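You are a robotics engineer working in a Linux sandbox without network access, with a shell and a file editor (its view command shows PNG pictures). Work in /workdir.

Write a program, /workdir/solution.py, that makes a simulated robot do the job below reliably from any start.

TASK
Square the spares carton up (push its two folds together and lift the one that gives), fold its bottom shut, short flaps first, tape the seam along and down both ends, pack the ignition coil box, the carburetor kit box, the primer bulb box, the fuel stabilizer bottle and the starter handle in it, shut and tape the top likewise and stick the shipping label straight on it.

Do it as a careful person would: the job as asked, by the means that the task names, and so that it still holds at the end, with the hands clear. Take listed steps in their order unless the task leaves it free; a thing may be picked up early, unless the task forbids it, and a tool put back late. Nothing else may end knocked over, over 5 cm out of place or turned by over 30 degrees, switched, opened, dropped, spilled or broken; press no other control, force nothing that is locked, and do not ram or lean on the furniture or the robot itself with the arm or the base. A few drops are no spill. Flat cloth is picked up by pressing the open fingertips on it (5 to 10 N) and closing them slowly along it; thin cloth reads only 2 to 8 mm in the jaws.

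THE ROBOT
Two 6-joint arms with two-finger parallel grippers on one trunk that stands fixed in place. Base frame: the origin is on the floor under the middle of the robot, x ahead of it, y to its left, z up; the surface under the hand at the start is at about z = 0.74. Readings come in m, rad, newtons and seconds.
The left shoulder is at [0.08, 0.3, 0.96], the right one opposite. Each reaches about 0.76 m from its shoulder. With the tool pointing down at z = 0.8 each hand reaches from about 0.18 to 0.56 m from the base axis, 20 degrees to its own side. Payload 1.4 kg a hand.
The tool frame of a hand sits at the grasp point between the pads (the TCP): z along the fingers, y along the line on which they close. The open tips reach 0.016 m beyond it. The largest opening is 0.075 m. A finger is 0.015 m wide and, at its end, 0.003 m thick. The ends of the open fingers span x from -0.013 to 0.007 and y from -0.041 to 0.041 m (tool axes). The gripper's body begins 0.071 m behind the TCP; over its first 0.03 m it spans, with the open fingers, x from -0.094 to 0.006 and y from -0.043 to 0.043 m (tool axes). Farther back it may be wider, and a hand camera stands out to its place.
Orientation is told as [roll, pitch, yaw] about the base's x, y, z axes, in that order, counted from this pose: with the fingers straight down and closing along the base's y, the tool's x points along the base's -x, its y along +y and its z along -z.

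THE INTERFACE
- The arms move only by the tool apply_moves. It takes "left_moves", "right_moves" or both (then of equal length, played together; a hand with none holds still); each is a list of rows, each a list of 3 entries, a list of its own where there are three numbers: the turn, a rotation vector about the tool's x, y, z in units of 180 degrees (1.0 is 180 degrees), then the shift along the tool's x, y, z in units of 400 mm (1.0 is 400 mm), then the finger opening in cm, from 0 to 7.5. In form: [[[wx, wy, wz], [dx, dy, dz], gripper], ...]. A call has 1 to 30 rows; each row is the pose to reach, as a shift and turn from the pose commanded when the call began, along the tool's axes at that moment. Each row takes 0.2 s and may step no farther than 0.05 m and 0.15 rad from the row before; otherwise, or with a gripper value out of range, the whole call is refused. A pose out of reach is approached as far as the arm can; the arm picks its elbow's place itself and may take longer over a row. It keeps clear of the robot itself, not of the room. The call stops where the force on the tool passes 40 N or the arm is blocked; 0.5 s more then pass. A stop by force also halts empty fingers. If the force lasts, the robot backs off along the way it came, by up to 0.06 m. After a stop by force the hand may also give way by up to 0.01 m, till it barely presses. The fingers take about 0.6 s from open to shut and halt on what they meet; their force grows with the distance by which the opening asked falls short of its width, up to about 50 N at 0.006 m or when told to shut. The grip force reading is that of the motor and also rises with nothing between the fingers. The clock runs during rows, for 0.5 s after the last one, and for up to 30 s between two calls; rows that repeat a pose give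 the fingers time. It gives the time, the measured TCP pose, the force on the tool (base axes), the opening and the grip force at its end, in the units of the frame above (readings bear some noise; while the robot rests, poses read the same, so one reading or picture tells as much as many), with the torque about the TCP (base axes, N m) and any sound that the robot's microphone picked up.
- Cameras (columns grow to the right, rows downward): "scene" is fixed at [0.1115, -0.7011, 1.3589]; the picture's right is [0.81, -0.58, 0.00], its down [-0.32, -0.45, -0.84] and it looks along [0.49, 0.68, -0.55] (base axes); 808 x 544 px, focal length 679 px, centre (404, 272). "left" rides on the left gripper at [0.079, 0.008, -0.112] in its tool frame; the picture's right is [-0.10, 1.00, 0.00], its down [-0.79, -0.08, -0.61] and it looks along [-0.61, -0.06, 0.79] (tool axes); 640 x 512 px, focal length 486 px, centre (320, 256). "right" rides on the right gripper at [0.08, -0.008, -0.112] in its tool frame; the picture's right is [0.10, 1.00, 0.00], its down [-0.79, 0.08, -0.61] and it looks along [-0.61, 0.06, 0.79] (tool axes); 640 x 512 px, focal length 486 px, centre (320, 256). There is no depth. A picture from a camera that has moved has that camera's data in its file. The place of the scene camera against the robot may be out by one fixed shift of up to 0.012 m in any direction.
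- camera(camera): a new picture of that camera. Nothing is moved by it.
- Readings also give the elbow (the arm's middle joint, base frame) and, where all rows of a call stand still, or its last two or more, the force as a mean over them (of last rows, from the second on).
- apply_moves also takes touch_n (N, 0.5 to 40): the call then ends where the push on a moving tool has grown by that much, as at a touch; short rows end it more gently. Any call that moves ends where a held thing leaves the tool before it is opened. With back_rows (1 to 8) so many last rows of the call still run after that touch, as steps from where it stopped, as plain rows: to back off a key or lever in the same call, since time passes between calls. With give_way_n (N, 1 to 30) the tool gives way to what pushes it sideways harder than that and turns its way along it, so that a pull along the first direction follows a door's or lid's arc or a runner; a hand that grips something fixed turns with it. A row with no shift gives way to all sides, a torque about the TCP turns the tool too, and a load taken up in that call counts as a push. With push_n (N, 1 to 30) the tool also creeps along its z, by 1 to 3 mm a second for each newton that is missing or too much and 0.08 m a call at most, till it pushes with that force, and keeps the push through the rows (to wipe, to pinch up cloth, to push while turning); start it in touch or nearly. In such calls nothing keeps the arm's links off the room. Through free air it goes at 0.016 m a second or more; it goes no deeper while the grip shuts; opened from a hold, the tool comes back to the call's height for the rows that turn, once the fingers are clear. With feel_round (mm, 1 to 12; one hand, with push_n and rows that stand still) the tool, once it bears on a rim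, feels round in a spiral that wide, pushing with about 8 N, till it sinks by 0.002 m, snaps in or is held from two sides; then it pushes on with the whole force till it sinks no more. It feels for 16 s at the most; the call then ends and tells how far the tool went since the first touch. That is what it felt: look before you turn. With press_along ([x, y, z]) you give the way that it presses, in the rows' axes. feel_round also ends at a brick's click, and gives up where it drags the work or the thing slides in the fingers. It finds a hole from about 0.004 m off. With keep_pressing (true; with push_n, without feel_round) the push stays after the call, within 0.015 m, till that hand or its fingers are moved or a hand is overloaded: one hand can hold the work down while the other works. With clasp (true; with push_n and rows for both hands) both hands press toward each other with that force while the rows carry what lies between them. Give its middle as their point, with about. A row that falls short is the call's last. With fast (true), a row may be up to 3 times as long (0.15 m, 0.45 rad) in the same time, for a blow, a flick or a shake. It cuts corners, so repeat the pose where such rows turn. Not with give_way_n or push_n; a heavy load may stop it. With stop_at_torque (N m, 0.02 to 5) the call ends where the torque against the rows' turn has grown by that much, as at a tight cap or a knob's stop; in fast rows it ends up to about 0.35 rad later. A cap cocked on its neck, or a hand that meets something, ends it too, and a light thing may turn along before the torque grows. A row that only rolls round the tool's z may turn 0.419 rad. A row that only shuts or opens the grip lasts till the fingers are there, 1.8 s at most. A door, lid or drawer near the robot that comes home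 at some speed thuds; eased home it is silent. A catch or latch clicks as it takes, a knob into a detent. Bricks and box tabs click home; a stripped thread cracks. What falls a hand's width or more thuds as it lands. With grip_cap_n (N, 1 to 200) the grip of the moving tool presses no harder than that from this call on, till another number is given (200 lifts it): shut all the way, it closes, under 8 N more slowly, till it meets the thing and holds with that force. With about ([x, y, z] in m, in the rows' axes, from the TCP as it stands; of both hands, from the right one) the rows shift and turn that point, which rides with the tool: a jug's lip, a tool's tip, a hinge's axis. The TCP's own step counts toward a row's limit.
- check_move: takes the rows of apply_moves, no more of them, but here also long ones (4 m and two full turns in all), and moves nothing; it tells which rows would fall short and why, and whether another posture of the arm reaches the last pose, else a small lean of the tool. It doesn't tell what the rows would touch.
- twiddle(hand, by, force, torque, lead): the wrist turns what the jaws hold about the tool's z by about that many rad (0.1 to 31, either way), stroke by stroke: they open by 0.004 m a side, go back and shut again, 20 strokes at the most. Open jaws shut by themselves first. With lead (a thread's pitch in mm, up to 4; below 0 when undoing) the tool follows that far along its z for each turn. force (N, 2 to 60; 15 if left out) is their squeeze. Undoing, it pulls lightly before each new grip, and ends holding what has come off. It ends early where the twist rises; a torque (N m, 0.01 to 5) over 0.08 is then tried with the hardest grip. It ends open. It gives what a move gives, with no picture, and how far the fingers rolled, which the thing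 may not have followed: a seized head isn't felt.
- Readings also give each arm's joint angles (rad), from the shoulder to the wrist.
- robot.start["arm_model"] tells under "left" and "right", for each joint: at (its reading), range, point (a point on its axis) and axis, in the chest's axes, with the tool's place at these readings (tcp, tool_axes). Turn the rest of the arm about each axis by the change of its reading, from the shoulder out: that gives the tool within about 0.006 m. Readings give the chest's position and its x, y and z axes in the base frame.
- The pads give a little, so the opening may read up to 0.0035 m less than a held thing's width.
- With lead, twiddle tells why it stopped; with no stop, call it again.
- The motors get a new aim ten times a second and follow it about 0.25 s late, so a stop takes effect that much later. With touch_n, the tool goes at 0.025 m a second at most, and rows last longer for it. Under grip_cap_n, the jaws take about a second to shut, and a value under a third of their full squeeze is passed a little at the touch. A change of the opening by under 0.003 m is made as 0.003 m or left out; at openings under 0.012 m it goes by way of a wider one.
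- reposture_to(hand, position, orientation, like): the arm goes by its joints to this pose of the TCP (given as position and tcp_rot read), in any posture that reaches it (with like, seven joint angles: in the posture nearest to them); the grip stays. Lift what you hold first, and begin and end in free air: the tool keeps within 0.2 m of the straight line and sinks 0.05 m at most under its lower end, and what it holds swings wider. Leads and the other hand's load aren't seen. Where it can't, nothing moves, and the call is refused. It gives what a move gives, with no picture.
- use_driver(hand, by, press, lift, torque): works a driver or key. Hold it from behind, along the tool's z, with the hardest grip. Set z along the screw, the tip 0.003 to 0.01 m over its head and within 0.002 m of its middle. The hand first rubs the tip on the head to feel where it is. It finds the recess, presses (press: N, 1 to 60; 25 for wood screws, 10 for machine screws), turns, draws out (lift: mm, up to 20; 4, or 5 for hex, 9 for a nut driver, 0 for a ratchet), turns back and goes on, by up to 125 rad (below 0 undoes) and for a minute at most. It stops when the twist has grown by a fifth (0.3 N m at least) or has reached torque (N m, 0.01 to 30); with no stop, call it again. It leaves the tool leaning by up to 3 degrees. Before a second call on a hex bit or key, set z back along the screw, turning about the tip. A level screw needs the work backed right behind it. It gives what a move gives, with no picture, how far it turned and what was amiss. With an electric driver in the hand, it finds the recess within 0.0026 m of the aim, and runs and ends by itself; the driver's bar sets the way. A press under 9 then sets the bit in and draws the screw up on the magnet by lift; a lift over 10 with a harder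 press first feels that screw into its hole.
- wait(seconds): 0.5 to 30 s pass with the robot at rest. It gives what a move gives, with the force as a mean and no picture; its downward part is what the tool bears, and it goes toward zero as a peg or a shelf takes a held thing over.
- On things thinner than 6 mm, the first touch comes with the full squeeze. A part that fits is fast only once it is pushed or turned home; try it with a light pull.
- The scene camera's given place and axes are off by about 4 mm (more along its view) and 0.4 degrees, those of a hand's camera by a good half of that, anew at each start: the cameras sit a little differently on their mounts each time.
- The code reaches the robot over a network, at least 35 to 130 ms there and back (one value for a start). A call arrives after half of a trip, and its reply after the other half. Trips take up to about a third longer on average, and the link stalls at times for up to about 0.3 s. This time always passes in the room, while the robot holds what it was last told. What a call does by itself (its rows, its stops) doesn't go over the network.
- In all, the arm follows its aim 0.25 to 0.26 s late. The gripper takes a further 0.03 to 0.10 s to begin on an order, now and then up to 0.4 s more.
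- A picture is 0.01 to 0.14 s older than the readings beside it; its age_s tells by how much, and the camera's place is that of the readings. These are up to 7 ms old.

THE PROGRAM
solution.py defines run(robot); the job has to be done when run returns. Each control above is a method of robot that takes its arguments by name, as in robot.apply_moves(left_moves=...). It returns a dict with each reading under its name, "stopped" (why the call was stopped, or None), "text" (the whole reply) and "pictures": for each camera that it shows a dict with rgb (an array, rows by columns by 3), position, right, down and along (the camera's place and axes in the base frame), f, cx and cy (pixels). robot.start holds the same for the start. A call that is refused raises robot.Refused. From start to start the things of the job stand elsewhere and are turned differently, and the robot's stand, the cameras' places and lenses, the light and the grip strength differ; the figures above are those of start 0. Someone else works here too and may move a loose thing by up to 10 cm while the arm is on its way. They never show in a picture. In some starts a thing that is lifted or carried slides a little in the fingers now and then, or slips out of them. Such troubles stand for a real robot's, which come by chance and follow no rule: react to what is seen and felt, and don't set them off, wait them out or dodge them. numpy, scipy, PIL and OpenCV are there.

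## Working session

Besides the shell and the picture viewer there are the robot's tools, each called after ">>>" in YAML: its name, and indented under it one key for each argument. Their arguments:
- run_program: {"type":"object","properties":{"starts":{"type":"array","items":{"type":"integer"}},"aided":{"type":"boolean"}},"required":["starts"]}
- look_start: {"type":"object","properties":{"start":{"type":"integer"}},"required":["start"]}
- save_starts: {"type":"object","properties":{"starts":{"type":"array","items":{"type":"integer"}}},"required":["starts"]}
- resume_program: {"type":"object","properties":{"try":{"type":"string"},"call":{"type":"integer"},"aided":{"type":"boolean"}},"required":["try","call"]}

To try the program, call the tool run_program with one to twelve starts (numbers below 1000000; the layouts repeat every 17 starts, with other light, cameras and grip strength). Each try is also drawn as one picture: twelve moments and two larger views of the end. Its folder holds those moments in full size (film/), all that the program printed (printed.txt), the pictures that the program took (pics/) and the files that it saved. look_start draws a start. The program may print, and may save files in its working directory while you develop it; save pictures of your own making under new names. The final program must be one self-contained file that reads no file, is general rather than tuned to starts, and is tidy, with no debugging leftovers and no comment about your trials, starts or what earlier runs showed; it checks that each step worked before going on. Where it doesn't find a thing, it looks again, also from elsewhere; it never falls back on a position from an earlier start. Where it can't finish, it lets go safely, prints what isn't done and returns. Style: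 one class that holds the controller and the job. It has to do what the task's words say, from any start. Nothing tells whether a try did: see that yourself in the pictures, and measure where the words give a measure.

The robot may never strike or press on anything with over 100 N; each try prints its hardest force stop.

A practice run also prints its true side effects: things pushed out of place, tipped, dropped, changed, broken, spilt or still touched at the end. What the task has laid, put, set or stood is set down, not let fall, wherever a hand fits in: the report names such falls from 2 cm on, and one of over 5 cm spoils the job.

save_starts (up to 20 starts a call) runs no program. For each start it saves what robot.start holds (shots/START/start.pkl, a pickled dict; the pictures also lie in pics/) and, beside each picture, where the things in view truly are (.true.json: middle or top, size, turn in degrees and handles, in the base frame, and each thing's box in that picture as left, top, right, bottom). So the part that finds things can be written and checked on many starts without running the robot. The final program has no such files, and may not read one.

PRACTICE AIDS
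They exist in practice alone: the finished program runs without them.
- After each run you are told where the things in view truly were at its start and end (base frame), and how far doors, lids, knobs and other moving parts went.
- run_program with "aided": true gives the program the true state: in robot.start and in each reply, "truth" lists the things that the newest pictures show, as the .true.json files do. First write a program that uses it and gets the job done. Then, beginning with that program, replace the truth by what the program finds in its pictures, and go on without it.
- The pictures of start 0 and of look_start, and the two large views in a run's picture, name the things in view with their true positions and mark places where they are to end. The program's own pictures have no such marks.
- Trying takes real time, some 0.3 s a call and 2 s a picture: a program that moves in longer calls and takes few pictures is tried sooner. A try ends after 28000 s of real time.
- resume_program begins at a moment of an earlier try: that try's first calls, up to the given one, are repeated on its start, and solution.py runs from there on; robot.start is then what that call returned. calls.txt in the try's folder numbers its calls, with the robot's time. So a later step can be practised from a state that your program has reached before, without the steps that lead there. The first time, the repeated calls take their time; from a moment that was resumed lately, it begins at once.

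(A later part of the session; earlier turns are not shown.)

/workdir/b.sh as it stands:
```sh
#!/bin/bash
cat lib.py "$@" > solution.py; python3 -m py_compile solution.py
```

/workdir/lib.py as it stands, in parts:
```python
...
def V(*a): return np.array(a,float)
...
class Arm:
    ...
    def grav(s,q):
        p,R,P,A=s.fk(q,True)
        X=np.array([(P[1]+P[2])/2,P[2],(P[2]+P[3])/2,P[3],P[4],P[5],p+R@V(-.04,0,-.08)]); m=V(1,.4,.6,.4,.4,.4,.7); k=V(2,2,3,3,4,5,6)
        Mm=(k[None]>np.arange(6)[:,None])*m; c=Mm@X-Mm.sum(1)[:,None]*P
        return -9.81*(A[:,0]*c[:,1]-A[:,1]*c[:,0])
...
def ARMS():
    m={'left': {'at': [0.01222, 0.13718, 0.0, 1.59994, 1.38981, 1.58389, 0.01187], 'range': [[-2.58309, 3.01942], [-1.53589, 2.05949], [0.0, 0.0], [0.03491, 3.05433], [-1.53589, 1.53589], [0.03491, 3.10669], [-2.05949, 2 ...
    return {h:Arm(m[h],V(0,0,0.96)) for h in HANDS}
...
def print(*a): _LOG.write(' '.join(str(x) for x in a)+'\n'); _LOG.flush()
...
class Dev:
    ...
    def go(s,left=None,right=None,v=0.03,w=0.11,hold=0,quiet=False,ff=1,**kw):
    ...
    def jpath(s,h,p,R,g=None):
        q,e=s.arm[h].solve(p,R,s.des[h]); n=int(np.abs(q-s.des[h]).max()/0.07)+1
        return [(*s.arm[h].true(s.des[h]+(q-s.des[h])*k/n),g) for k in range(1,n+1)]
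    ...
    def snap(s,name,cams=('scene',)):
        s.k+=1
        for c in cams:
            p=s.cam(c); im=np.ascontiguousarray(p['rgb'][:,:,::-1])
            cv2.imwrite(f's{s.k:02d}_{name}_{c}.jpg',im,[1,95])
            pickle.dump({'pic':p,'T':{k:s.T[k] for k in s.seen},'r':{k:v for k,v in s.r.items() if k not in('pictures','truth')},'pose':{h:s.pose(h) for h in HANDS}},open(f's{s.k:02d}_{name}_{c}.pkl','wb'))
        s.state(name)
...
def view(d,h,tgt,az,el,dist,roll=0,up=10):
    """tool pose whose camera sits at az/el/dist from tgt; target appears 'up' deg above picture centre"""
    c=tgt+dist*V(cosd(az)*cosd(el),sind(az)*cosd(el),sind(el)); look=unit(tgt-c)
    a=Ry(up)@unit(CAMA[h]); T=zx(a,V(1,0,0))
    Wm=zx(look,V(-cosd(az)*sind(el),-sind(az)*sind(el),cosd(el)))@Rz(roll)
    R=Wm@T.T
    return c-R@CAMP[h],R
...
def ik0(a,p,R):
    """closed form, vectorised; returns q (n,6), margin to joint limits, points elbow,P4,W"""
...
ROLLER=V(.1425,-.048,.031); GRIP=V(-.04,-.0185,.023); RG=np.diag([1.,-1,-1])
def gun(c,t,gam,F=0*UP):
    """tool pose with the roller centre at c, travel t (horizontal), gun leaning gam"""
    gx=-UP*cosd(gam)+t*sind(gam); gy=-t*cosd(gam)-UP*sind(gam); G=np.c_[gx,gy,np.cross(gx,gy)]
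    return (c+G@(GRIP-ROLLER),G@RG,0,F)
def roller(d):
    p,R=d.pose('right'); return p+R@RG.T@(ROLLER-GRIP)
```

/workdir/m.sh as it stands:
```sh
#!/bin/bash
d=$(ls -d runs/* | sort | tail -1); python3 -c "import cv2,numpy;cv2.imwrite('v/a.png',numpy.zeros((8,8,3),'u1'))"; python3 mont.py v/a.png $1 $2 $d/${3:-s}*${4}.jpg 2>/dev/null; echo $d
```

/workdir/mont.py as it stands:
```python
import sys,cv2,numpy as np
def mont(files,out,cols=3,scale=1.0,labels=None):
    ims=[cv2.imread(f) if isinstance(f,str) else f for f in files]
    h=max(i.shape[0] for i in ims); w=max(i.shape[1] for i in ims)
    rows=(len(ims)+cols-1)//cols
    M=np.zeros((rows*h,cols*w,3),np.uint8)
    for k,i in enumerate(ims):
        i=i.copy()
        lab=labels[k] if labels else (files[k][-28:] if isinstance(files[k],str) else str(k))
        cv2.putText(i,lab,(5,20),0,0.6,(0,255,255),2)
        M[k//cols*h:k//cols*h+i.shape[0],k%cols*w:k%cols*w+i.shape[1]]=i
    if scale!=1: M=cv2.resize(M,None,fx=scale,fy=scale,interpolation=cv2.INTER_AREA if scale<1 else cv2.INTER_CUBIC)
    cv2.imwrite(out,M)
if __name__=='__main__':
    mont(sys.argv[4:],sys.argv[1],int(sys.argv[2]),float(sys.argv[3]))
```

View /workdir/v/a.png

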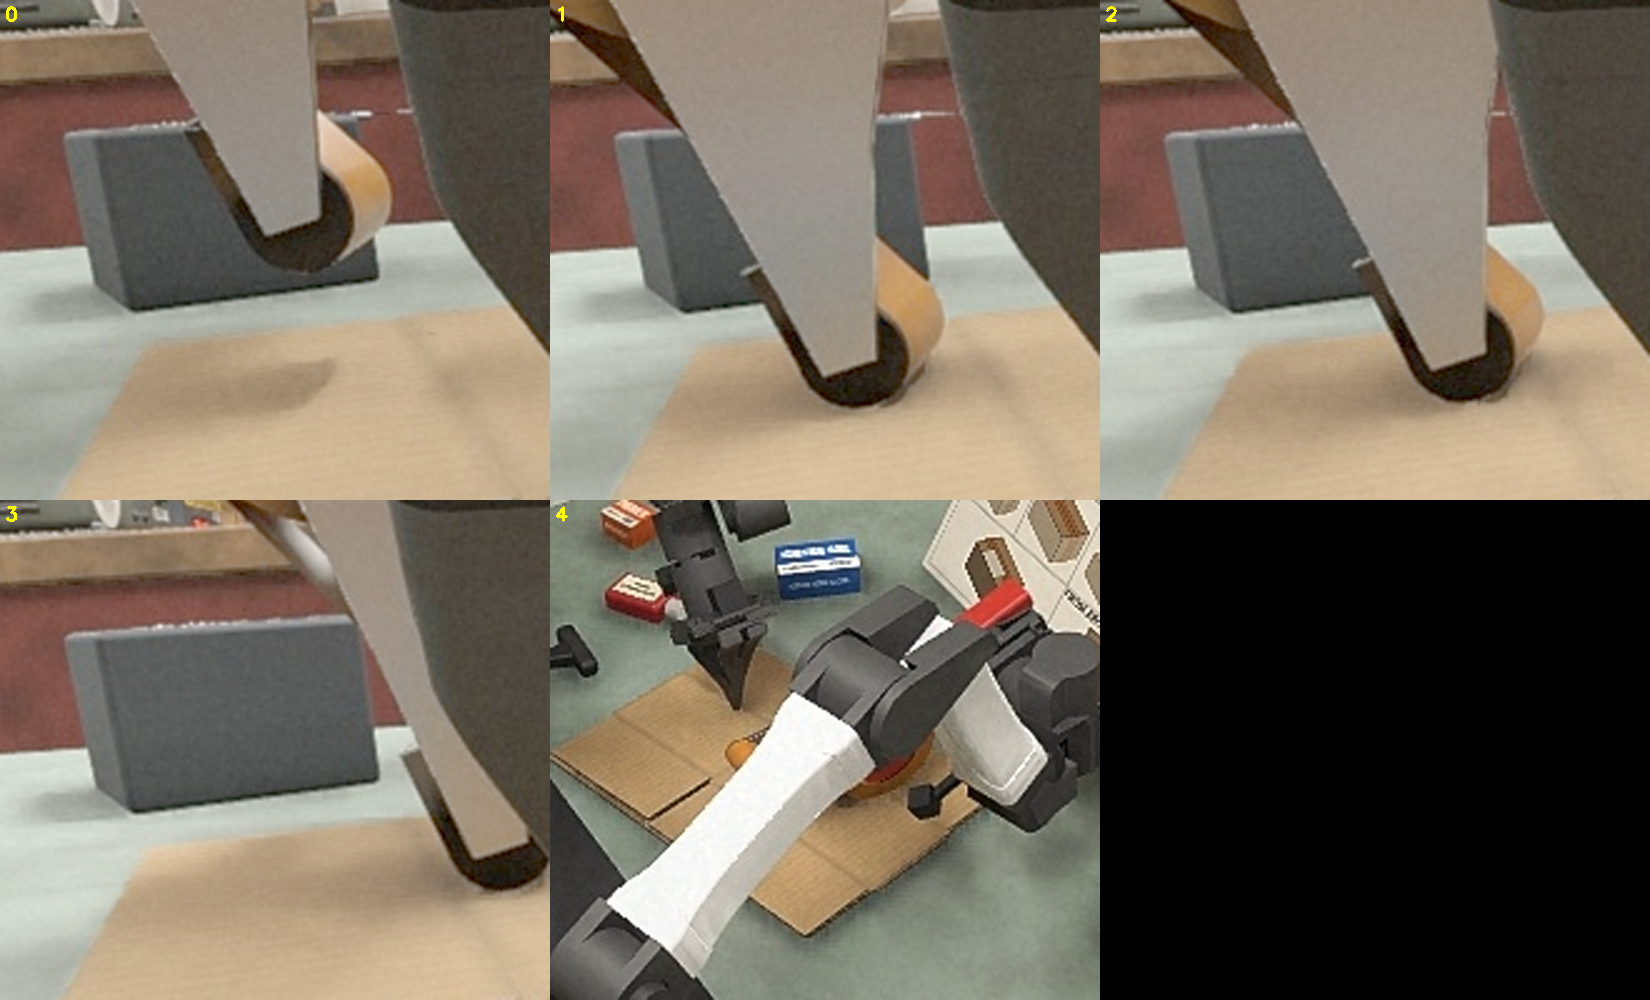

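```bash
cd /workdir && cat > e11.py <<'E'
def run(robot):
    d=Dev(robot,3,'/workdir/runs/019_start3/mark_gun.pkl')
    d.load['right']=(4.5,V(.062,-.012,-.005)); d.at['right']=RG.T@(ROLLER-GRIP); t=-X
    def st(n,c=['left']):
        d.snap(n,c); print('   roller',roller(d))
    pv,Rv=view(d,'left',V(.40,-.02,.76),90,35,.26,180,10); print(ik0(d.arm['left'],pv,Rv)[:2])
    d.go(left=d.jpath('left',pv,Rv,7.5),right=gun(V(.42,-.02,.8),t,-20),hold=1)
    z=.7525+.012
    for g,F,x0,x1 in((-20,15,.42,.37),(10,15,.42,.37),(38,12,.39,.35),(0,12,.37,.42)):
        d.go(right=[gun(V(x0,-.02,z+.015),t,g),gun(V(x0,-.02,z),t,g)],v=.015,hold=1,quiet=True)
        d.go(right=gun(V(x0,-.02,z),t,g,-F*UP),hold=5); st(f'press{g}')
        d.go(right=gun(V(x1,-.02,z),t,g,-F*UP),v=.004); st(f'roll{g}')
        d.go(right=gun(V(x1,-.02,z),t,g),quiet=True);d.go(right=gun(V(x1,-.02,z+.015),t,g),v=.006)
E
./b.sh e11.py
```

```text
(no output)
```

>>> resume_program:
  try: "019_start3"
  call: 17
  aided: true

```text
start 3: the program ran to its end; ended at 81 s after 29 calls; force stops 0; side effects: spares gun is still touched; picture: runs/022_start3/film.png
truly, at the start (base frame, m): spares carton middle [0.357, 0.124, 0.742], turned -76.0 degrees; ignition coil box middle [0.568, 0.298, 0.758], turned -24.0 degrees; spares carton inside top [0.316, 0.114, 0.818], turned -76.0 degrees; carburetor kit box middle [0.275, 0.443, 0.752], turned 23.0 degrees; primer bulb box middle [0.443, 0.494, 0.756], turned -74.0 degrees; fuel stabilizer bottle middle [0.397, 0.355, 0.753], turned -61.0 degrees; starter handle middle [0.289, 0.322, 0.75], turned -93.0 degrees; shipping label middle [0.549, -0.338, 0.815], turned -63.0 degrees; spares carton back bottom flap middle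 [0.308, -0.042, 0.751], turned to 0.0 degrees (shut 90.0, open 0.0); spares carton right bottom flap middle [0.319, -0.071, 0.744], turned to -0.0 degrees (shut 90.0, open 0.0); spares carton front bottom flap middle [0.273, 0.103, 0.742], turned to 0.0 degrees (shut 90.0, open 0.0); spares carton back wall middle [0.392, -0.022, 0.751], turned to 178.0 degrees (shut 90.0, open 0.0); spares carton left bottom flap middle [0.27, 0.134, 0.748], turned to 0.0 degrees (shut 90.0, open 0.0); spares carton right wall middle [0.399, -0.052, 0.744], turned to 2.0 degrees (shut 90.0, open 0.0); spares carton left wall middle [0.35, 0.153, 0.748], turned to 2.0 degrees (shut 90.0, open 0.0); spares carton back top flap middle [0.476, -0.002, 0.751], turned to 0.0 degrees (shut 90.0, open 0.0)
truly, at the end (base frame, m): carburetor kit box middle [0.275, 0.443, 0.752], turned 23.0 degrees; primer bulb box middle [0.443, 0.494, 0.756], turned -74.0 degrees; fuel stabilizer bottle middle [0.397, 0.355, 0.753], turned -61.0 degrees; starter handle middle [0.289, 0.322, 0.75], turned -93.0 degrees; shipping label middle [0.549, -0.338, 0.815], turned -63.0 degrees; red tape gun middle [0.428, -0.011, 0.905], turned -159.0 degrees; spares carton back top flap middle [0.476, -0.002, 0.751], turned to 0.0 degrees (shut 90.0, open 0.0); spares carton back wall middle [0.392, -0.022, 0.751], turned to 178.0 degrees (shut 90.0, open 0.0); spares carton left top flap middle [0.43, 0.172, 0.748], turned to 0.0 degrees (shut 90.0, open 0.0); spares carton left wall middle [0.35, 0.153, 0.748], turned to 2.0 degrees (shut 90.0, open 0.0); spares carton right wall middle [0.399, -0.052, 0.744], turned to 2.0 degrees (shut 90.0, open 0.0); spares carton front bottom flap middle [0.273, 0.103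, 0.742], turned to 0.0 degrees (shut 90.0, open 0.0); spares carton back bottom flap middle [0.308, -0.042, 0.751], turned to 0.0 degrees (shut 90.0, open 0.0); spares carton left bottom flap middle [0.27, 0.134, 0.748], turned to 0.0 degrees (shut 90.0, open 0.0); spares carton right bottom flap middle [0.319, -0.071, 0.744], turned to 0.0 degrees (shut 90.0, open 0.0); leaflet middle [0.759, 0.044, 0.873], turned -93.0 degrees
truly, parts that move: spares carton back bottom flap turns from 90 (shut) to 0 (open) degrees: 0 at the start, 0 to 0 on the way, 0 at the end; spares carton right bottom flap turns from 90 (shut) to 0 (open) degrees: -0 at the start, -0 to -0 on the way, 0 at the end; spares carton front bottom flap turns from 90 (shut) to 0 (open) degrees: 0 at the start, 0 to 0 on the way, 0 at the end; spares carton back wall turns from 90 (shut) to 0 (open) degrees: 178 at the start, 178 to 178 on the way, 178 at the end; spares carton left bottom flap turns from 90 (shut) to 0 (open) degrees: 0 at the start, 0 to 0 on the way, 0 at the end; spares carton right wall turns from 90 (shut) to 0 (open) degrees: 2 at the start, 2 to 2 on the way, 2 at the end; spares carton left wall turns from 90 (shut) to 0 (open) degrees: 2 at the start, 2 to 2 on the way, 2 at the end; spares carton back top flap turns from 90 (shut) to 0 (open) degrees: 0 at the start, 0 to 0 on the way, 0 at the end
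```

```bash
cd /workdir && d=$(./m.sh 4 0.7 s left) && cut -c1-150 $d/log.txt
```

```text
(array([[ 0.5281,  0.4409,  1.8439,  0.5409,  1.2002, -0.9664]]), array([[2.4913, 1.6186, 1.2104, 0.995 , 1.1653, 1.0931]]))
 #18 t=34.9 l p [0.399 0.072 0.848] e [-0.3  1.1  2.5] deg [ 0.1 -0.4  0.4] F [-0.7, 1.2, -0.2] T [-0.1, 0.03, 0.08] w 0.0751 q [ 0.53  0.43  1.84  0.
 #18 t=34.9 r p [ 0.385 -0.012  0.98 ] e [ 0.2  0.  -1.7] deg [-0.1  0.4  0.4] F [0.7, -0.6, -4.4] T [-0.02, 0.2, -0.03] w 0.0218 q [ 0.39  0.25  2.41
 #20 t=39.5 r p [ 0.382 -0.011  0.944] e [-3.   1.1 -2. ] deg [0.1 0.5 0.3] F [0.0, -1.2, 11.7] T [0.06, -0.32, -0.01] w 0.0218 q [ 0.39  0.39  2.46 -
== press-20 #21 carton [0.357, 0.123, 0.745] -76.0 2 (stale) kbf=0 ktf=0 kw=178 fbf=0 lbf=0 ltf=0 lw=2 rbf=0 rtf=0 rw=2
   roller [ 0.4155 -0.0183  0.7622]
 #22 t=42.7 r p [ 0.352 -0.017  0.943] e [17.  -5.  -2.6] deg [-0.  -0.4 -5. ] F [4.3, -0.2, 6.7] T [0.12, -0.55, -0.06] w 0.0218 q [ 0.44  0.28  2.64
== roll-20 #23 carton [0.357, 0.123, 0.745] -76.0 2 (stale) kbf=0 ktf=0 kw=178 fbf=0 lbf=0 ltf=0 lw=2 rbf=0 rtf=0 rw=2
   roller [ 0.3873 -0.0281  0.7621]
 #25 t=46.1 r p [ 0.353 -0.017  0.957] e [17.9 -4.8 -4.1] deg [-0.4 -1.1 -5.2] F [2.1, -1.0, -6.8] T [-0.04, 0.1, -0.12] w 0.0218 q [ 0.45  0.2   2.62
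 #27 t=52.3 r p [ 0.473 -0.017  0.933] e [-8.2 -4.9 -6.6] deg [-0.4  3.2  1.3] F [0.0, 0.4, 11.2] T [0.09, 0.99, 0.04] w 0.0218 q [ 0.28  0.67  1.95 -
== press10 #28 carton [0.357, 0.123, 0.745] -76.0 2 (stale) kbf=0 ktf=0 kw=178 fbf=0 lbf=0 ltf=0 lw=2 rbf=0 rtf=0 rw=2
   roller [ 0.4023 -0.0275  0.7617]
 #29 t=55.5 r p [ 0.432 -0.014  0.936] e [ 1.4 -1.8 -2.6] deg [-0.2  1.4 -0.4] F [2.4, -0.3, 10.2] T [-0.02, 0.84, 0.07] w 0.0218 q [ 0.32  0.56  2.16
== roll10 #30 carton [0.357, 0.123, 0.745] -76.0 2 (stale) kbf=0 ktf=0 kw=178 fbf=0 lbf=0 ltf=0 lw=2 rbf=0 rtf=0 rw=2
   roller [ 0.367  -0.0219  0.7635]
 #32 t=58.9 r p [ 0.43  -0.014  0.942] e [ -0.4  -1.8 -11.7] deg [-0.7  3.2 -0.7] F [0.4, -2.0, -7.2] T [-0.02, 0.03, -0.03] w 0.0218 q [ 0.32  0.52  
 #34 t=64.3 r p [ 0.527 -0.014  0.888] e [ 1.5 -1.7 -1.9] deg [ 0.1 -1.6 -0. ] F [-1.8, -0.7, 5.8] T [0.12, 1.17, -0.02] w 0.0218 q [ 0.24  1.    1.59
== press38 #35 carton [0.357, 0.123, 0.745] -76.0 2 (stale) kbf=0 ktf=0 kw=178 fbf=0 lbf=0 ltf=0 lw=2 rbf=0 rtf=0 rw=2
   roller [ 0.3951 -0.0214  0.7588]
 #36 t=66.9 r p [ 0.488 -0.013  0.888] e [ 2.8 -1.5 -2.6] deg [ 0.1 -1.  -0.2] F [2.4, -0.3, 5.7] T [0.02, 1.34, 0.14] w 0.0218 q [ 0.26  0.9   1.8  -
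== roll38 #37 carton [0.357, 0.123, 0.745] -76.0 2 (stale) kbf=0 ktf=0 kw=178 fbf=0 lbf=0 ltf=0 lw=2 rbf=0 rtf=0 rw=2
   roller [ 0.3549 -0.0208  0.7596]
 #39 t=69.9 r p [ 0.486 -0.011  0.901] e [-0.1  1.3 -4.1] deg [ 0.1  0.3 -0.2] F [1.1, 0.1, -6.2] T [0.03, -0.18, 0.0] w 0.0218 q [ 0.27  0.86  1.82 -
 #41 t=75.1 r p [ 0.401 -0.013  0.946] e [ 1.7 -1.  -0.6] deg [ 0.1  0.5 -0.8] F [0.9, -2.2, 8.1] T [-0.02, 0.49, 0.0] w 0.0218 q [ 0.35  0.44  2.33 -
== press0 #42 carton [0.357, 0.123, 0.745] -76.0 2 (stale) kbf=0 ktf=0 kw=178 fbf=0 lbf=0 ltf=0 lw=2 rbf=0 rtf=0 rw=2
   roller [ 0.3701 -0.0202  0.7641]
 #43 t=78.3 r p [ 0.418 -0.01   0.943] e [-31.6   2.3  -4.4] deg [-0.8  4.2  8. ] F [-5.5, -0.7, 8.3] T [0.17, 0.5, 0.14] w 0.0218 q [ 0.33  0.54  2.1
== roll0 #44 carton [0.357, 0.123, 0.745] -76.0 2 (stale) kbf=0 ktf=0 kw=178 fbf=0 lbf=0 ltf=0 lw=2 rbf=0 rtf=0 rw=2
   roller [ 0.3768 -0.0251  0.7628]
 #46 t=81.3 r p [ 0.422 -0.011  0.95 ] e [-27.2   1.1 -12.2] deg [-0.7  3.8  6.9] F [-4.7, -1.0, -5.5] T [-0.04, 0.1, 0.11] w 0.0218 q [ 0.32  0.52  2
```

View /workdir/v/a.png

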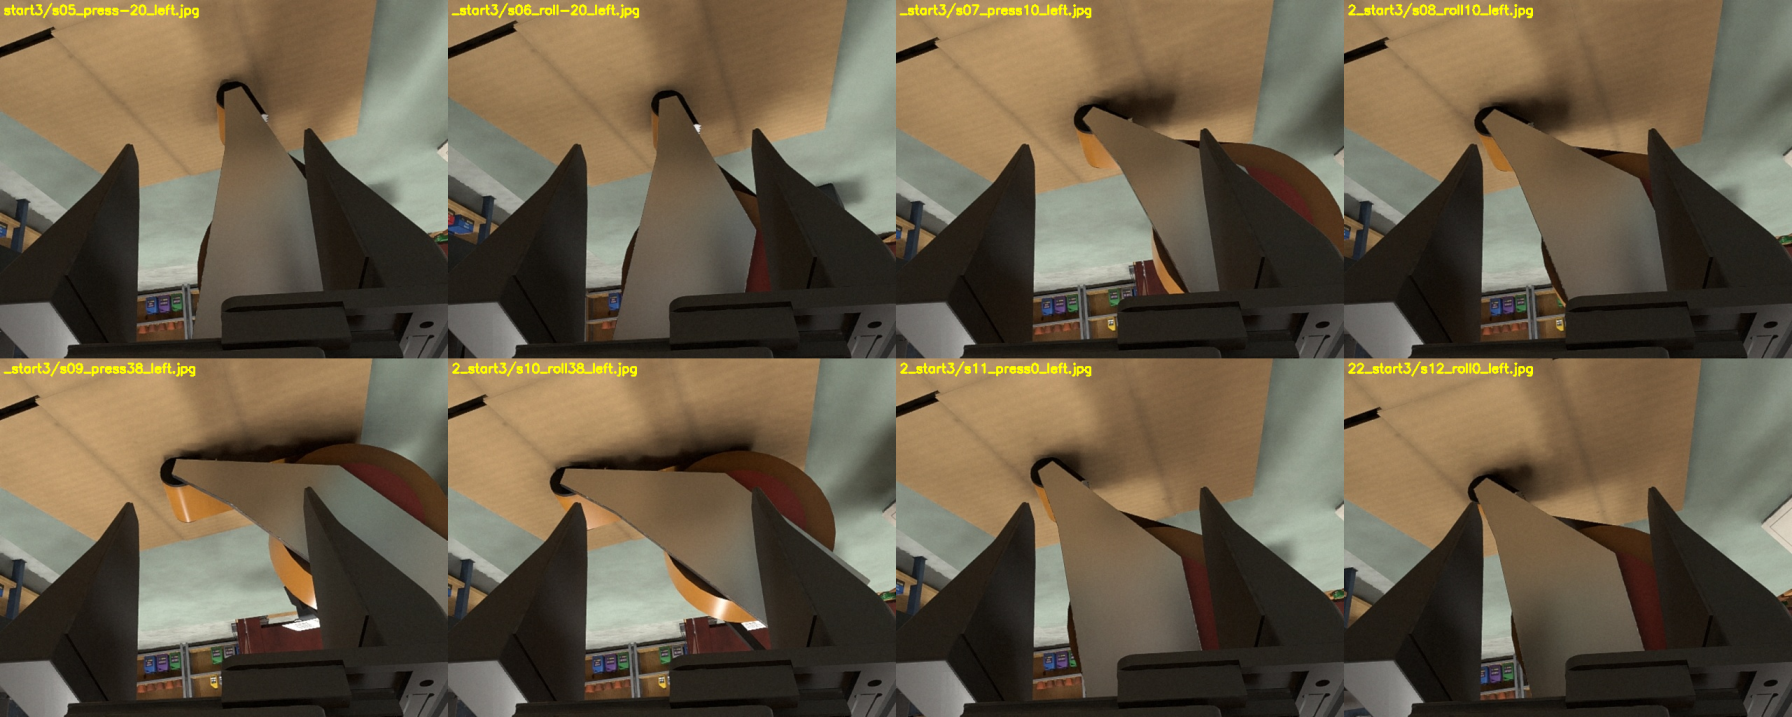

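```bash
cd /workdir
ls runs/003_start0/ runs/003_start0/pics | head -40; cat runs/003_start0/solution.py | tail -25
```

```text
runs/003_start0/:
calls.txt
film
film.png
pics
printed.txt
s01_a_left.jpg
s01_a_left.pkl
s02_b_left.jpg
s02_b_left.pkl
s03_c_left.jpg
s03_c_left.pkl
s04_d_left.jpg
s04_d_left.pkl
s05_e_left.jpg
s05_e_left.pkl
s06_f_left.jpg
s06_f_left.pkl
s06_f_scene.jpg
s06_f_scene.pkl
solution.py

runs/003_start0/pics:
000_left.json
000_left.png
000_right.json
000_right.png
000_scene.json
000_scene.png
002_left.json
002_left.png
005_left.json
005_left.png
007_left.json
007_left.png
010_left.json
010_left.png
012_left.json
012_left.png
015_left.json
    def cam(s,c):
        r=s.robot.camera(camera=c); s.n+=1; s.upd(r); return r['pictures'][c]
    def snap(s,name,cams=('scene',)):
        s.k=getattr(s,'k',0)+1
        for c in cams:
            p=s.cam(c); im=np.ascontiguousarray(p['rgb'][:,:,::-1])
            cv2.imwrite(f's{s.k:02d}_{name}_{c}.jpg',im,[1,95])
            pickle.dump({'pic':p,'T':{k:s.T[k] for k in s.seen},'r':{k:v for k,v in s.r.items() if k not in('pictures','truth')}},open(f's{s.k:02d}_{name}_{c}.pkl','wb'))
        s.state(name)
    def state(s,name=''):
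        c=s.T.get('spares carton',{})
        print(f'== {name} #{s.n} carton',c.get('centre'),c.get('yaw'),c.get('tilt'),'' if 'spares carton' in s.seen else '(stale)',{''.join(w[0] if w!='back' else 'k' for w in k.split()[2:]):t['now'] for k,t in sorted(s.T.items()) if 'now' in t and k in s.seen})
def run(robot):
    d=Dev(robot)
    # left camera looks at right hand
    Rl=zx([0,-cosd(40),-sind(40)],[0,1,-1])
    Rl=zx([0,-1,-0.8],[0,1,-1])
    Rl=zx([0,-sind(30),-cosd(30)],[0,1,0])
    d.go(left=([0.36,0.2,0.92],Rz(-90)@Ry(-45)@R0),right=([0.36,-0.1,0.9],R0))
    d.snap('a',['left'])
    d.go(right=([0.36,-0.1,0.9],Rz(90)@R0)); d.snap('b',['left'])
    d.go(right=(None,None,0),hold=3); d.snap('c',['left'])
    d.go(right=([0.36,-0.1,0.9],Rz(0)@R0)); d.snap('d',['left'])
    d.go(right=([0.36,-0.1,0.9],Rz(-60)@R0,7.5)); d.snap('e',['left'])
    d.go(right=([0.36,-0.05,0.95],Rz(90)@Ry(-80)@R0,7.5)); d.snap('f',['left','scene'])
```

```bash
cd /workdir && mkdir -p src && cat > src/a_geo.py <<'E'
"""Squares a flat carton up, shuts and tapes its bottom, packs it, shuts and tapes its top and labels it."""
from itertools import product
from types import SimpleNamespace

import cv2
import numpy as np
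from scipy.optimize import least_squares
from scipy.spatial.transform import Rotation

HANDS = ("left", "right")
SIDE = {"left": 1, "right": -1}
OTHER = {"left": "right", "right": "left"}
X, Y, UP = np.eye(3)
ZERO = np.zeros(3)
DOWN = np.diag([-1.0, 1.0, -1.0])
TABLE = 0.74

# The arms: which of the seven readings are real joints, how stiff they are (N m / rad), the lag that
# their friction leaves (rad) and how far they give beyond what their motors read (rad / N m).
JOINTS = [0, 1, 3, 4, 5, 6]
STIFFNESS = np.array([80.0, 80.0, 80.0, 10.0, 10.0, 10.0])
FRICTION = np.array([0.007, 0.007, 0.010, 0.009, 0.007, 0.009])
FLEX = np.radians([0.09, 0.09, 0.12, 0.3, 0.3, 0.3])
TIP = np.array([-0.003, 0.0, 0.016])


# ---------------------------------------------------------------- geometry

def vec(*values):
    return np.array(values, float)


def norm(v):
    return np.linalg.norm(v, axis=-1)


def unit(v):
    return v / (norm(v)[..., None] + 1e-12)


def sin(degrees):
    return np.sin(np.radians(degrees))


def cos(degrees):
    return np.cos(np.radians(degrees))


def wrap(degrees, period=360):
    return (degrees + period / 2) % period - period / 2


def heading(v):
    return np.degrees(np.arctan2(v[1], v[0]))


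def level(degrees):
    """The level unit vector with this heading."""
    return vec(cos(degrees), sin(degrees), 0)


def turn(rotvec):
    return Rotation.from_rotvec(rotvec).as_matrix()


def about(axis, degrees):
    return turn(np.radians(degrees) * axis)


def rotvec_of(R):
    return Rotation.from_matrix(R).as_rotvec()


def frame(z, x):
    """The axes with z as given and x as near to the given as can be."""
    z = unit(z)
    x = unit(x - z * (x @ z))
    return np.stack([x, np.cross(z, x), z], 1)


def box_distance(points, boxes):
    """Signed distances of points (..., 3) from boxes (centre, axes, half sizes): (..., boxes)."""
    centre, axes, half = (np.array(part) for part in zip(*boxes))
    local = points @ axes.transpose(1, 0, 2).reshape(3, -1) - np.einsum("bi,bij->bj", centre, axes).ravel()
    out = np.abs(local.reshape(*points.shape[:-1], -1, 3)) - half
    beyond = np.maximum(out, 0)
    return np.sqrt(np.einsum("...i,...i", beyond, beyond)) + np.minimum(out.max(-1), 0)


def moved(boxes, origin, axes):
    return [(origin + axes @ c, axes @ R, half) for c, R, half in boxes]


# ---------------------------------------------------------------- arms

def make_arm(model, chest, chest_axes):
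    """An arm's geometry in the base frame, with its errors: joint offsets (6), base shift (3), camera mount (6)."""
    axis = unit(np.array(model["axis"])[JOINTS] @ chest_axes)
    return SimpleNamespace(
        at=np.array(model["at"])[JOINTS], range=np.array(model["range"])[JOINTS],
        point=np.array(model["point"])[JOINTS] @ chest_axes + chest, axis=axis,
        skew=np.array([np.cross(np.eye(3), a) for a in axis]),
        tcp=np.array(model["tcp"]) @ chest_axes + chest,
        tool=Rotation.from_matrix((np.array(model["tool_axes"]) @ chest_axes).T).as_matrix(), error=np.zeros(15))


def forward(arm, q):
    """For joint angles (n, 6): the tool's places and axes, and a point on each joint's axis and its direction."""
    d = np.atleast_2d(q) - arm.at
    R, t = np.broadcast_to(np.eye(3), (len(d), 3, 3)), np.zeros((len(d), 3))
    points, axes = [], []
    for i, K in enumerate(arm.skew):
        points.append(R @ arm.point[i] + t)
        axes.append(R @ arm.axis[i])
        R = R @ (np.eye(3) + np.sin(d[:, i, None, None]) * K + (1 - np.cos(d[:, i, None, None])) * (K @ K))
        t = points[-1] - R @ arm.point[i]
    return R @ arm.tcp + t, R @ arm.tool, np.stack(points, 1), np.stack(axes, 1)


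def inverse(arm, p, R):
    """Joint angles for tool poses (n, 3), (n, 3, 3) in closed form, and how far inside their ranges they lie."""
    p, R = np.atleast_2d(p), R.reshape(-1, 3, 3)
    across, z0 = arm.axis[1], arm.tool[:, 2]
    out0 = np.cross(across, UP)

    def planar(v):
        return v @ out0 + 1j * v[2]

    wrist0 = arm.point[5] + arm.axis[5] * ((arm.point[4] - arm.point[5]) @ arm.axis[5])
    upper, fore = planar(arm.point[2] - arm.point[1]), planar(arm.point[3] - arm.point[2])
    wrist = p + R @ (arm.tool.T @ (wrist0 - arm.tcp)) - arm.point[0]
    swing = np.arctan2(wrist[:, 1], wrist[:, 0])
    out = np.stack([np.cos(swing), np.sin(swing), 0 * swing], 1)
    z = R[:, :, 2]
    pitch = -np.angle(((z * out).sum(1) + 1j * z[:, 2]) / planar(z0))
    span = ((wrist * out).sum(1) + 1j * wrist[:, 2] - planar(wrist0 - arm.point[3]) * np.exp(-1j * pitch)
            - planar(arm.point[1] - arm.point[0]))
    stretch = (abs(span) ** 2 - abs(upper) ** 2 - abs(fore) ** 2) / (2 * abs(upper) * abs(fore))
    elbow = np.arccos(np.clip(stretch, -1, 1)) + np.angle(fore / upper)
    shoulder = -np.angle(span / (upper + fore * np.exp(-1j * elbow)))
    yaw = np.arcsin(np.clip((z * np.cross(UP, out)).sum(1), -1, 1)) - np.arcsin(z0 @ across)
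    link = planar(arm.axis[4]) * np.exp(-1j * pitch)
    link = out * link.real[:, None] + UP * link.imag[:, None]
    roll = np.angle((arm.axis[4] @ (arm.tool[:, 0] + 1j * arm.tool[:, 1])) / (link * (R[:, :, 0] + 1j * R[:, :, 1])).sum(1))
    q = arm.at + np.stack([
        np.sign(arm.axis[0, 2]) * (swing - np.arctan2(out0[1], out0[0])), shoulder, elbow, pitch - shoulder - elbow,
        yaw * np.sign(np.cross(arm.axis[4], z0) @ across), roll * np.sign(arm.axis[5] @ z0)], 1)
    middle = arm.range.mean(1)
    q = (q - middle + np.pi) % (2 * np.pi) - np.pi + middle
    margin = np.minimum(q - arm.range[:, 0], arm.range[:, 1] - q).min(1)
    return q, np.minimum(margin, 3 * (0.99 - stretch))


def joint_torques(points, axes, at, force):
    """The torques about the joints of a force (n, 3) that acts at (n, 3)."""
    return (np.cross(axes, at[:, None] - points) * np.reshape(force, (-1, 1, 3))).sum(2)


def own_weight(arm, q):
    """The torques of the arm's own weight about its joints."""
    p, R, P, A = forward(arm, q)
    lumps = np.stack([(P[:, 1] + P[:, 2]) / 2, P[:, 2], (P[:, 2] + P[:, 3]) / 2, P[:, 3], P[:, 4], P[:, 5],
                      p + R @ vec(-0.04, 0, -0.08)], 1)
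    mass = (vec(2, 2, 3, 3, 4, 5, 6) > np.arange(6)[:, None]) * vec(1, 0.4, 0.6, 0.4, 0.4, 0.4, 0.7)
    lever = mass @ lumps - mass.sum(1)[:, None] * P
    return -9.81 * (A[..., 0] * lever[..., 1] - A[..., 1] * lever[..., 0])


def hand_balls(side, opening):
    """Balls (x, y, z, radius) in the tool's axes that fill the hand; the first four are the fingertips."""
    gap = opening / 200
    balls = [(x, s * (gap + 0.0015), 0.0135, 0.0025) for s in (-1, 1) for x in (-0.006, 0.0)]
    for z, back, radius in ((0.003, -0.011, 0.003), (-0.008, -0.016, 0.004), (-0.02, -0.03, 0.006),
                            (-0.034, -0.05, 0.008), (-0.048, -0.068, 0.01), (-0.062, -0.086, 0.011)):
        for x in np.linspace(back + radius, 0.006 - radius, int((0.006 - back) / (2.6 * radius)) + 1):
            balls += [(x, s * (gap + radius), z, radius) for s in (-1, 1)]
    balls += [(x, y, -0.086, 0.017) for x in (-0.079, -0.044, -0.009) for y in (-0.029, 0, 0.029)]
    balls += [(-0.044, 0, -0.115, 0.034), (-0.044, 0, -0.15, 0.034)]
    balls += [(0.01, side * 0.004, -0.125, 0.012), (0.035, side * 0.006, -0.125, 0.009),
              (0.058, side * 0.007, -0.124, 0.009), (0.087, side * 0.008, -0.123, 0.021)]
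    return np.array(balls)


def arm_balls(arm, q, carried):
    """Centres (n, m, 3) and radii (m) of the balls that fill the hand with what it carries, and the arm."""
    p, R, P, _ = forward(arm, q)
    links = [(1, 2, 0.3, 0.04), (1, 2, 0.55, 0.04), (1, 2, 0.8, 0.04), (1, 2, 1.0, 0.045), (2, 3, 0.2, 0.055),
             (2, 3, 0.4, 0.05), (2, 3, 0.6, 0.04), (2, 3, 0.8, 0.04), (2, 3, 1.0, 0.04), (3, 4, 1.0, 0.04)]
    centres = np.concatenate([p[:, None] + carried[:, :3] @ R.transpose(0, 2, 1),
                              np.stack([P[:, a] + (P[:, b] - P[:, a]) * f for a, b, f, _ in links], 1)], 1)
    return centres + arm.error[6:9], np.r_[carried[:, 3], [link[3] for link in links]]
E
cat > t6.py <<'E'
import pickle,glob,sys
exec(open('src/a_geo.py').read())
from mont import mont
import lib
ims=[]
def draw(p,arm,q,side,g,sc=1):
    im=cv2.resize((255*(p['rgb'][:,:,::-1]/255)**.6).astype('u1'),None,fx=sc,fy=sc)
    C,r=arm_balls(arm,q,hand_balls(side,g))
    for c,rr in zip(C[0],r):
        v=c-p['position']; z=v@p['along']
        if z>.03: cv2.circle(im,(int(sc*(p['cx']+p['f']*(v@p['right'])/z)),int(sc*(p['cy']+p['f']*(v@p['down'])/z))),int(sc*p['f']*rr/z),(0,255,255),1)
    return im
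st=pickle.load(open('shots/0/start.pkl','rb')); print([k for k in st])
arm=make_arm(st['arm_model']['right'],np.array(st['chest position']),np.array(st['chest axes']))
for f in sorted(glob.glob('runs/003_start0/s0[1246]*left.pkl')):
    D=pickle.load(open(f,'rb')); q=np.array(D['r']['right_joint angles'])[JOINTS]
    p,R,_,_=forward(arm,q); print(p-D['r']['right_position'],inverse(arm,p,R)[0]-q,own_weight(arm,q)-lib.ARMS()['right'].grav(q))
    ims.append(draw(D['pic'],arm,q,-1,D['r']['right_width']*100))
for f in ['runs/003_start0/s06_f_scene.pkl','runs/019_start3/s02_lift_scene.pkl']:
    D=pickle.load(open(f,'rb')); q=np.array(D['r']['right_joint angles'])[JOINTS]
    im=draw(D['pic'],arm,q,-1,D['r']['right_width']*100,1 if '003' in f else 2); ims.append(im[:512,:640] if '003' in f else im[512:1024,400:1040])
mont(ims,'v/a.png',3)
E
python3 t6.py
```

```text
['stopped', 'text', 't', 'left_position', 'left_tcp_rot', 'left_ft_force', 'left_wrist_torque', 'left_width', 'left_grasp_force', 'left_joint angles', 'left_elbow', 'right_position', 'right_tcp_rot', 'right_ft_force', 'right_wrist_torque', 'right_width', 'right_grasp_force', 'right_joint angles', 'right_elbow', 'chest position', 'chest axes', 'pictures', 'arm_model']
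[[-0.0001  0.0002  0.0002]] [[-0.  0. -0.  0.  0.  0.]] [[ 0. -0. -0. -0. -0. -0.]]
[[-0.0002 -0.     -0.    ]] [[-0. -0.  0. -0.  0.  0.]] [[ 0. -0. -0. -0.  0.  0.]]
[[-0.0003 -0.0001 -0.0001]] [[-0.  0. -0.  0.  0.  0.]] [[ 0. -0. -0. -0.  0. -0.]]
[[ 0.     -0.0001  0.    ]] [[-0.      0.      0.0001 -0.0003 -0.      0.0002]] [[ 0. -0. -0. -0. -0. -0.]]
```

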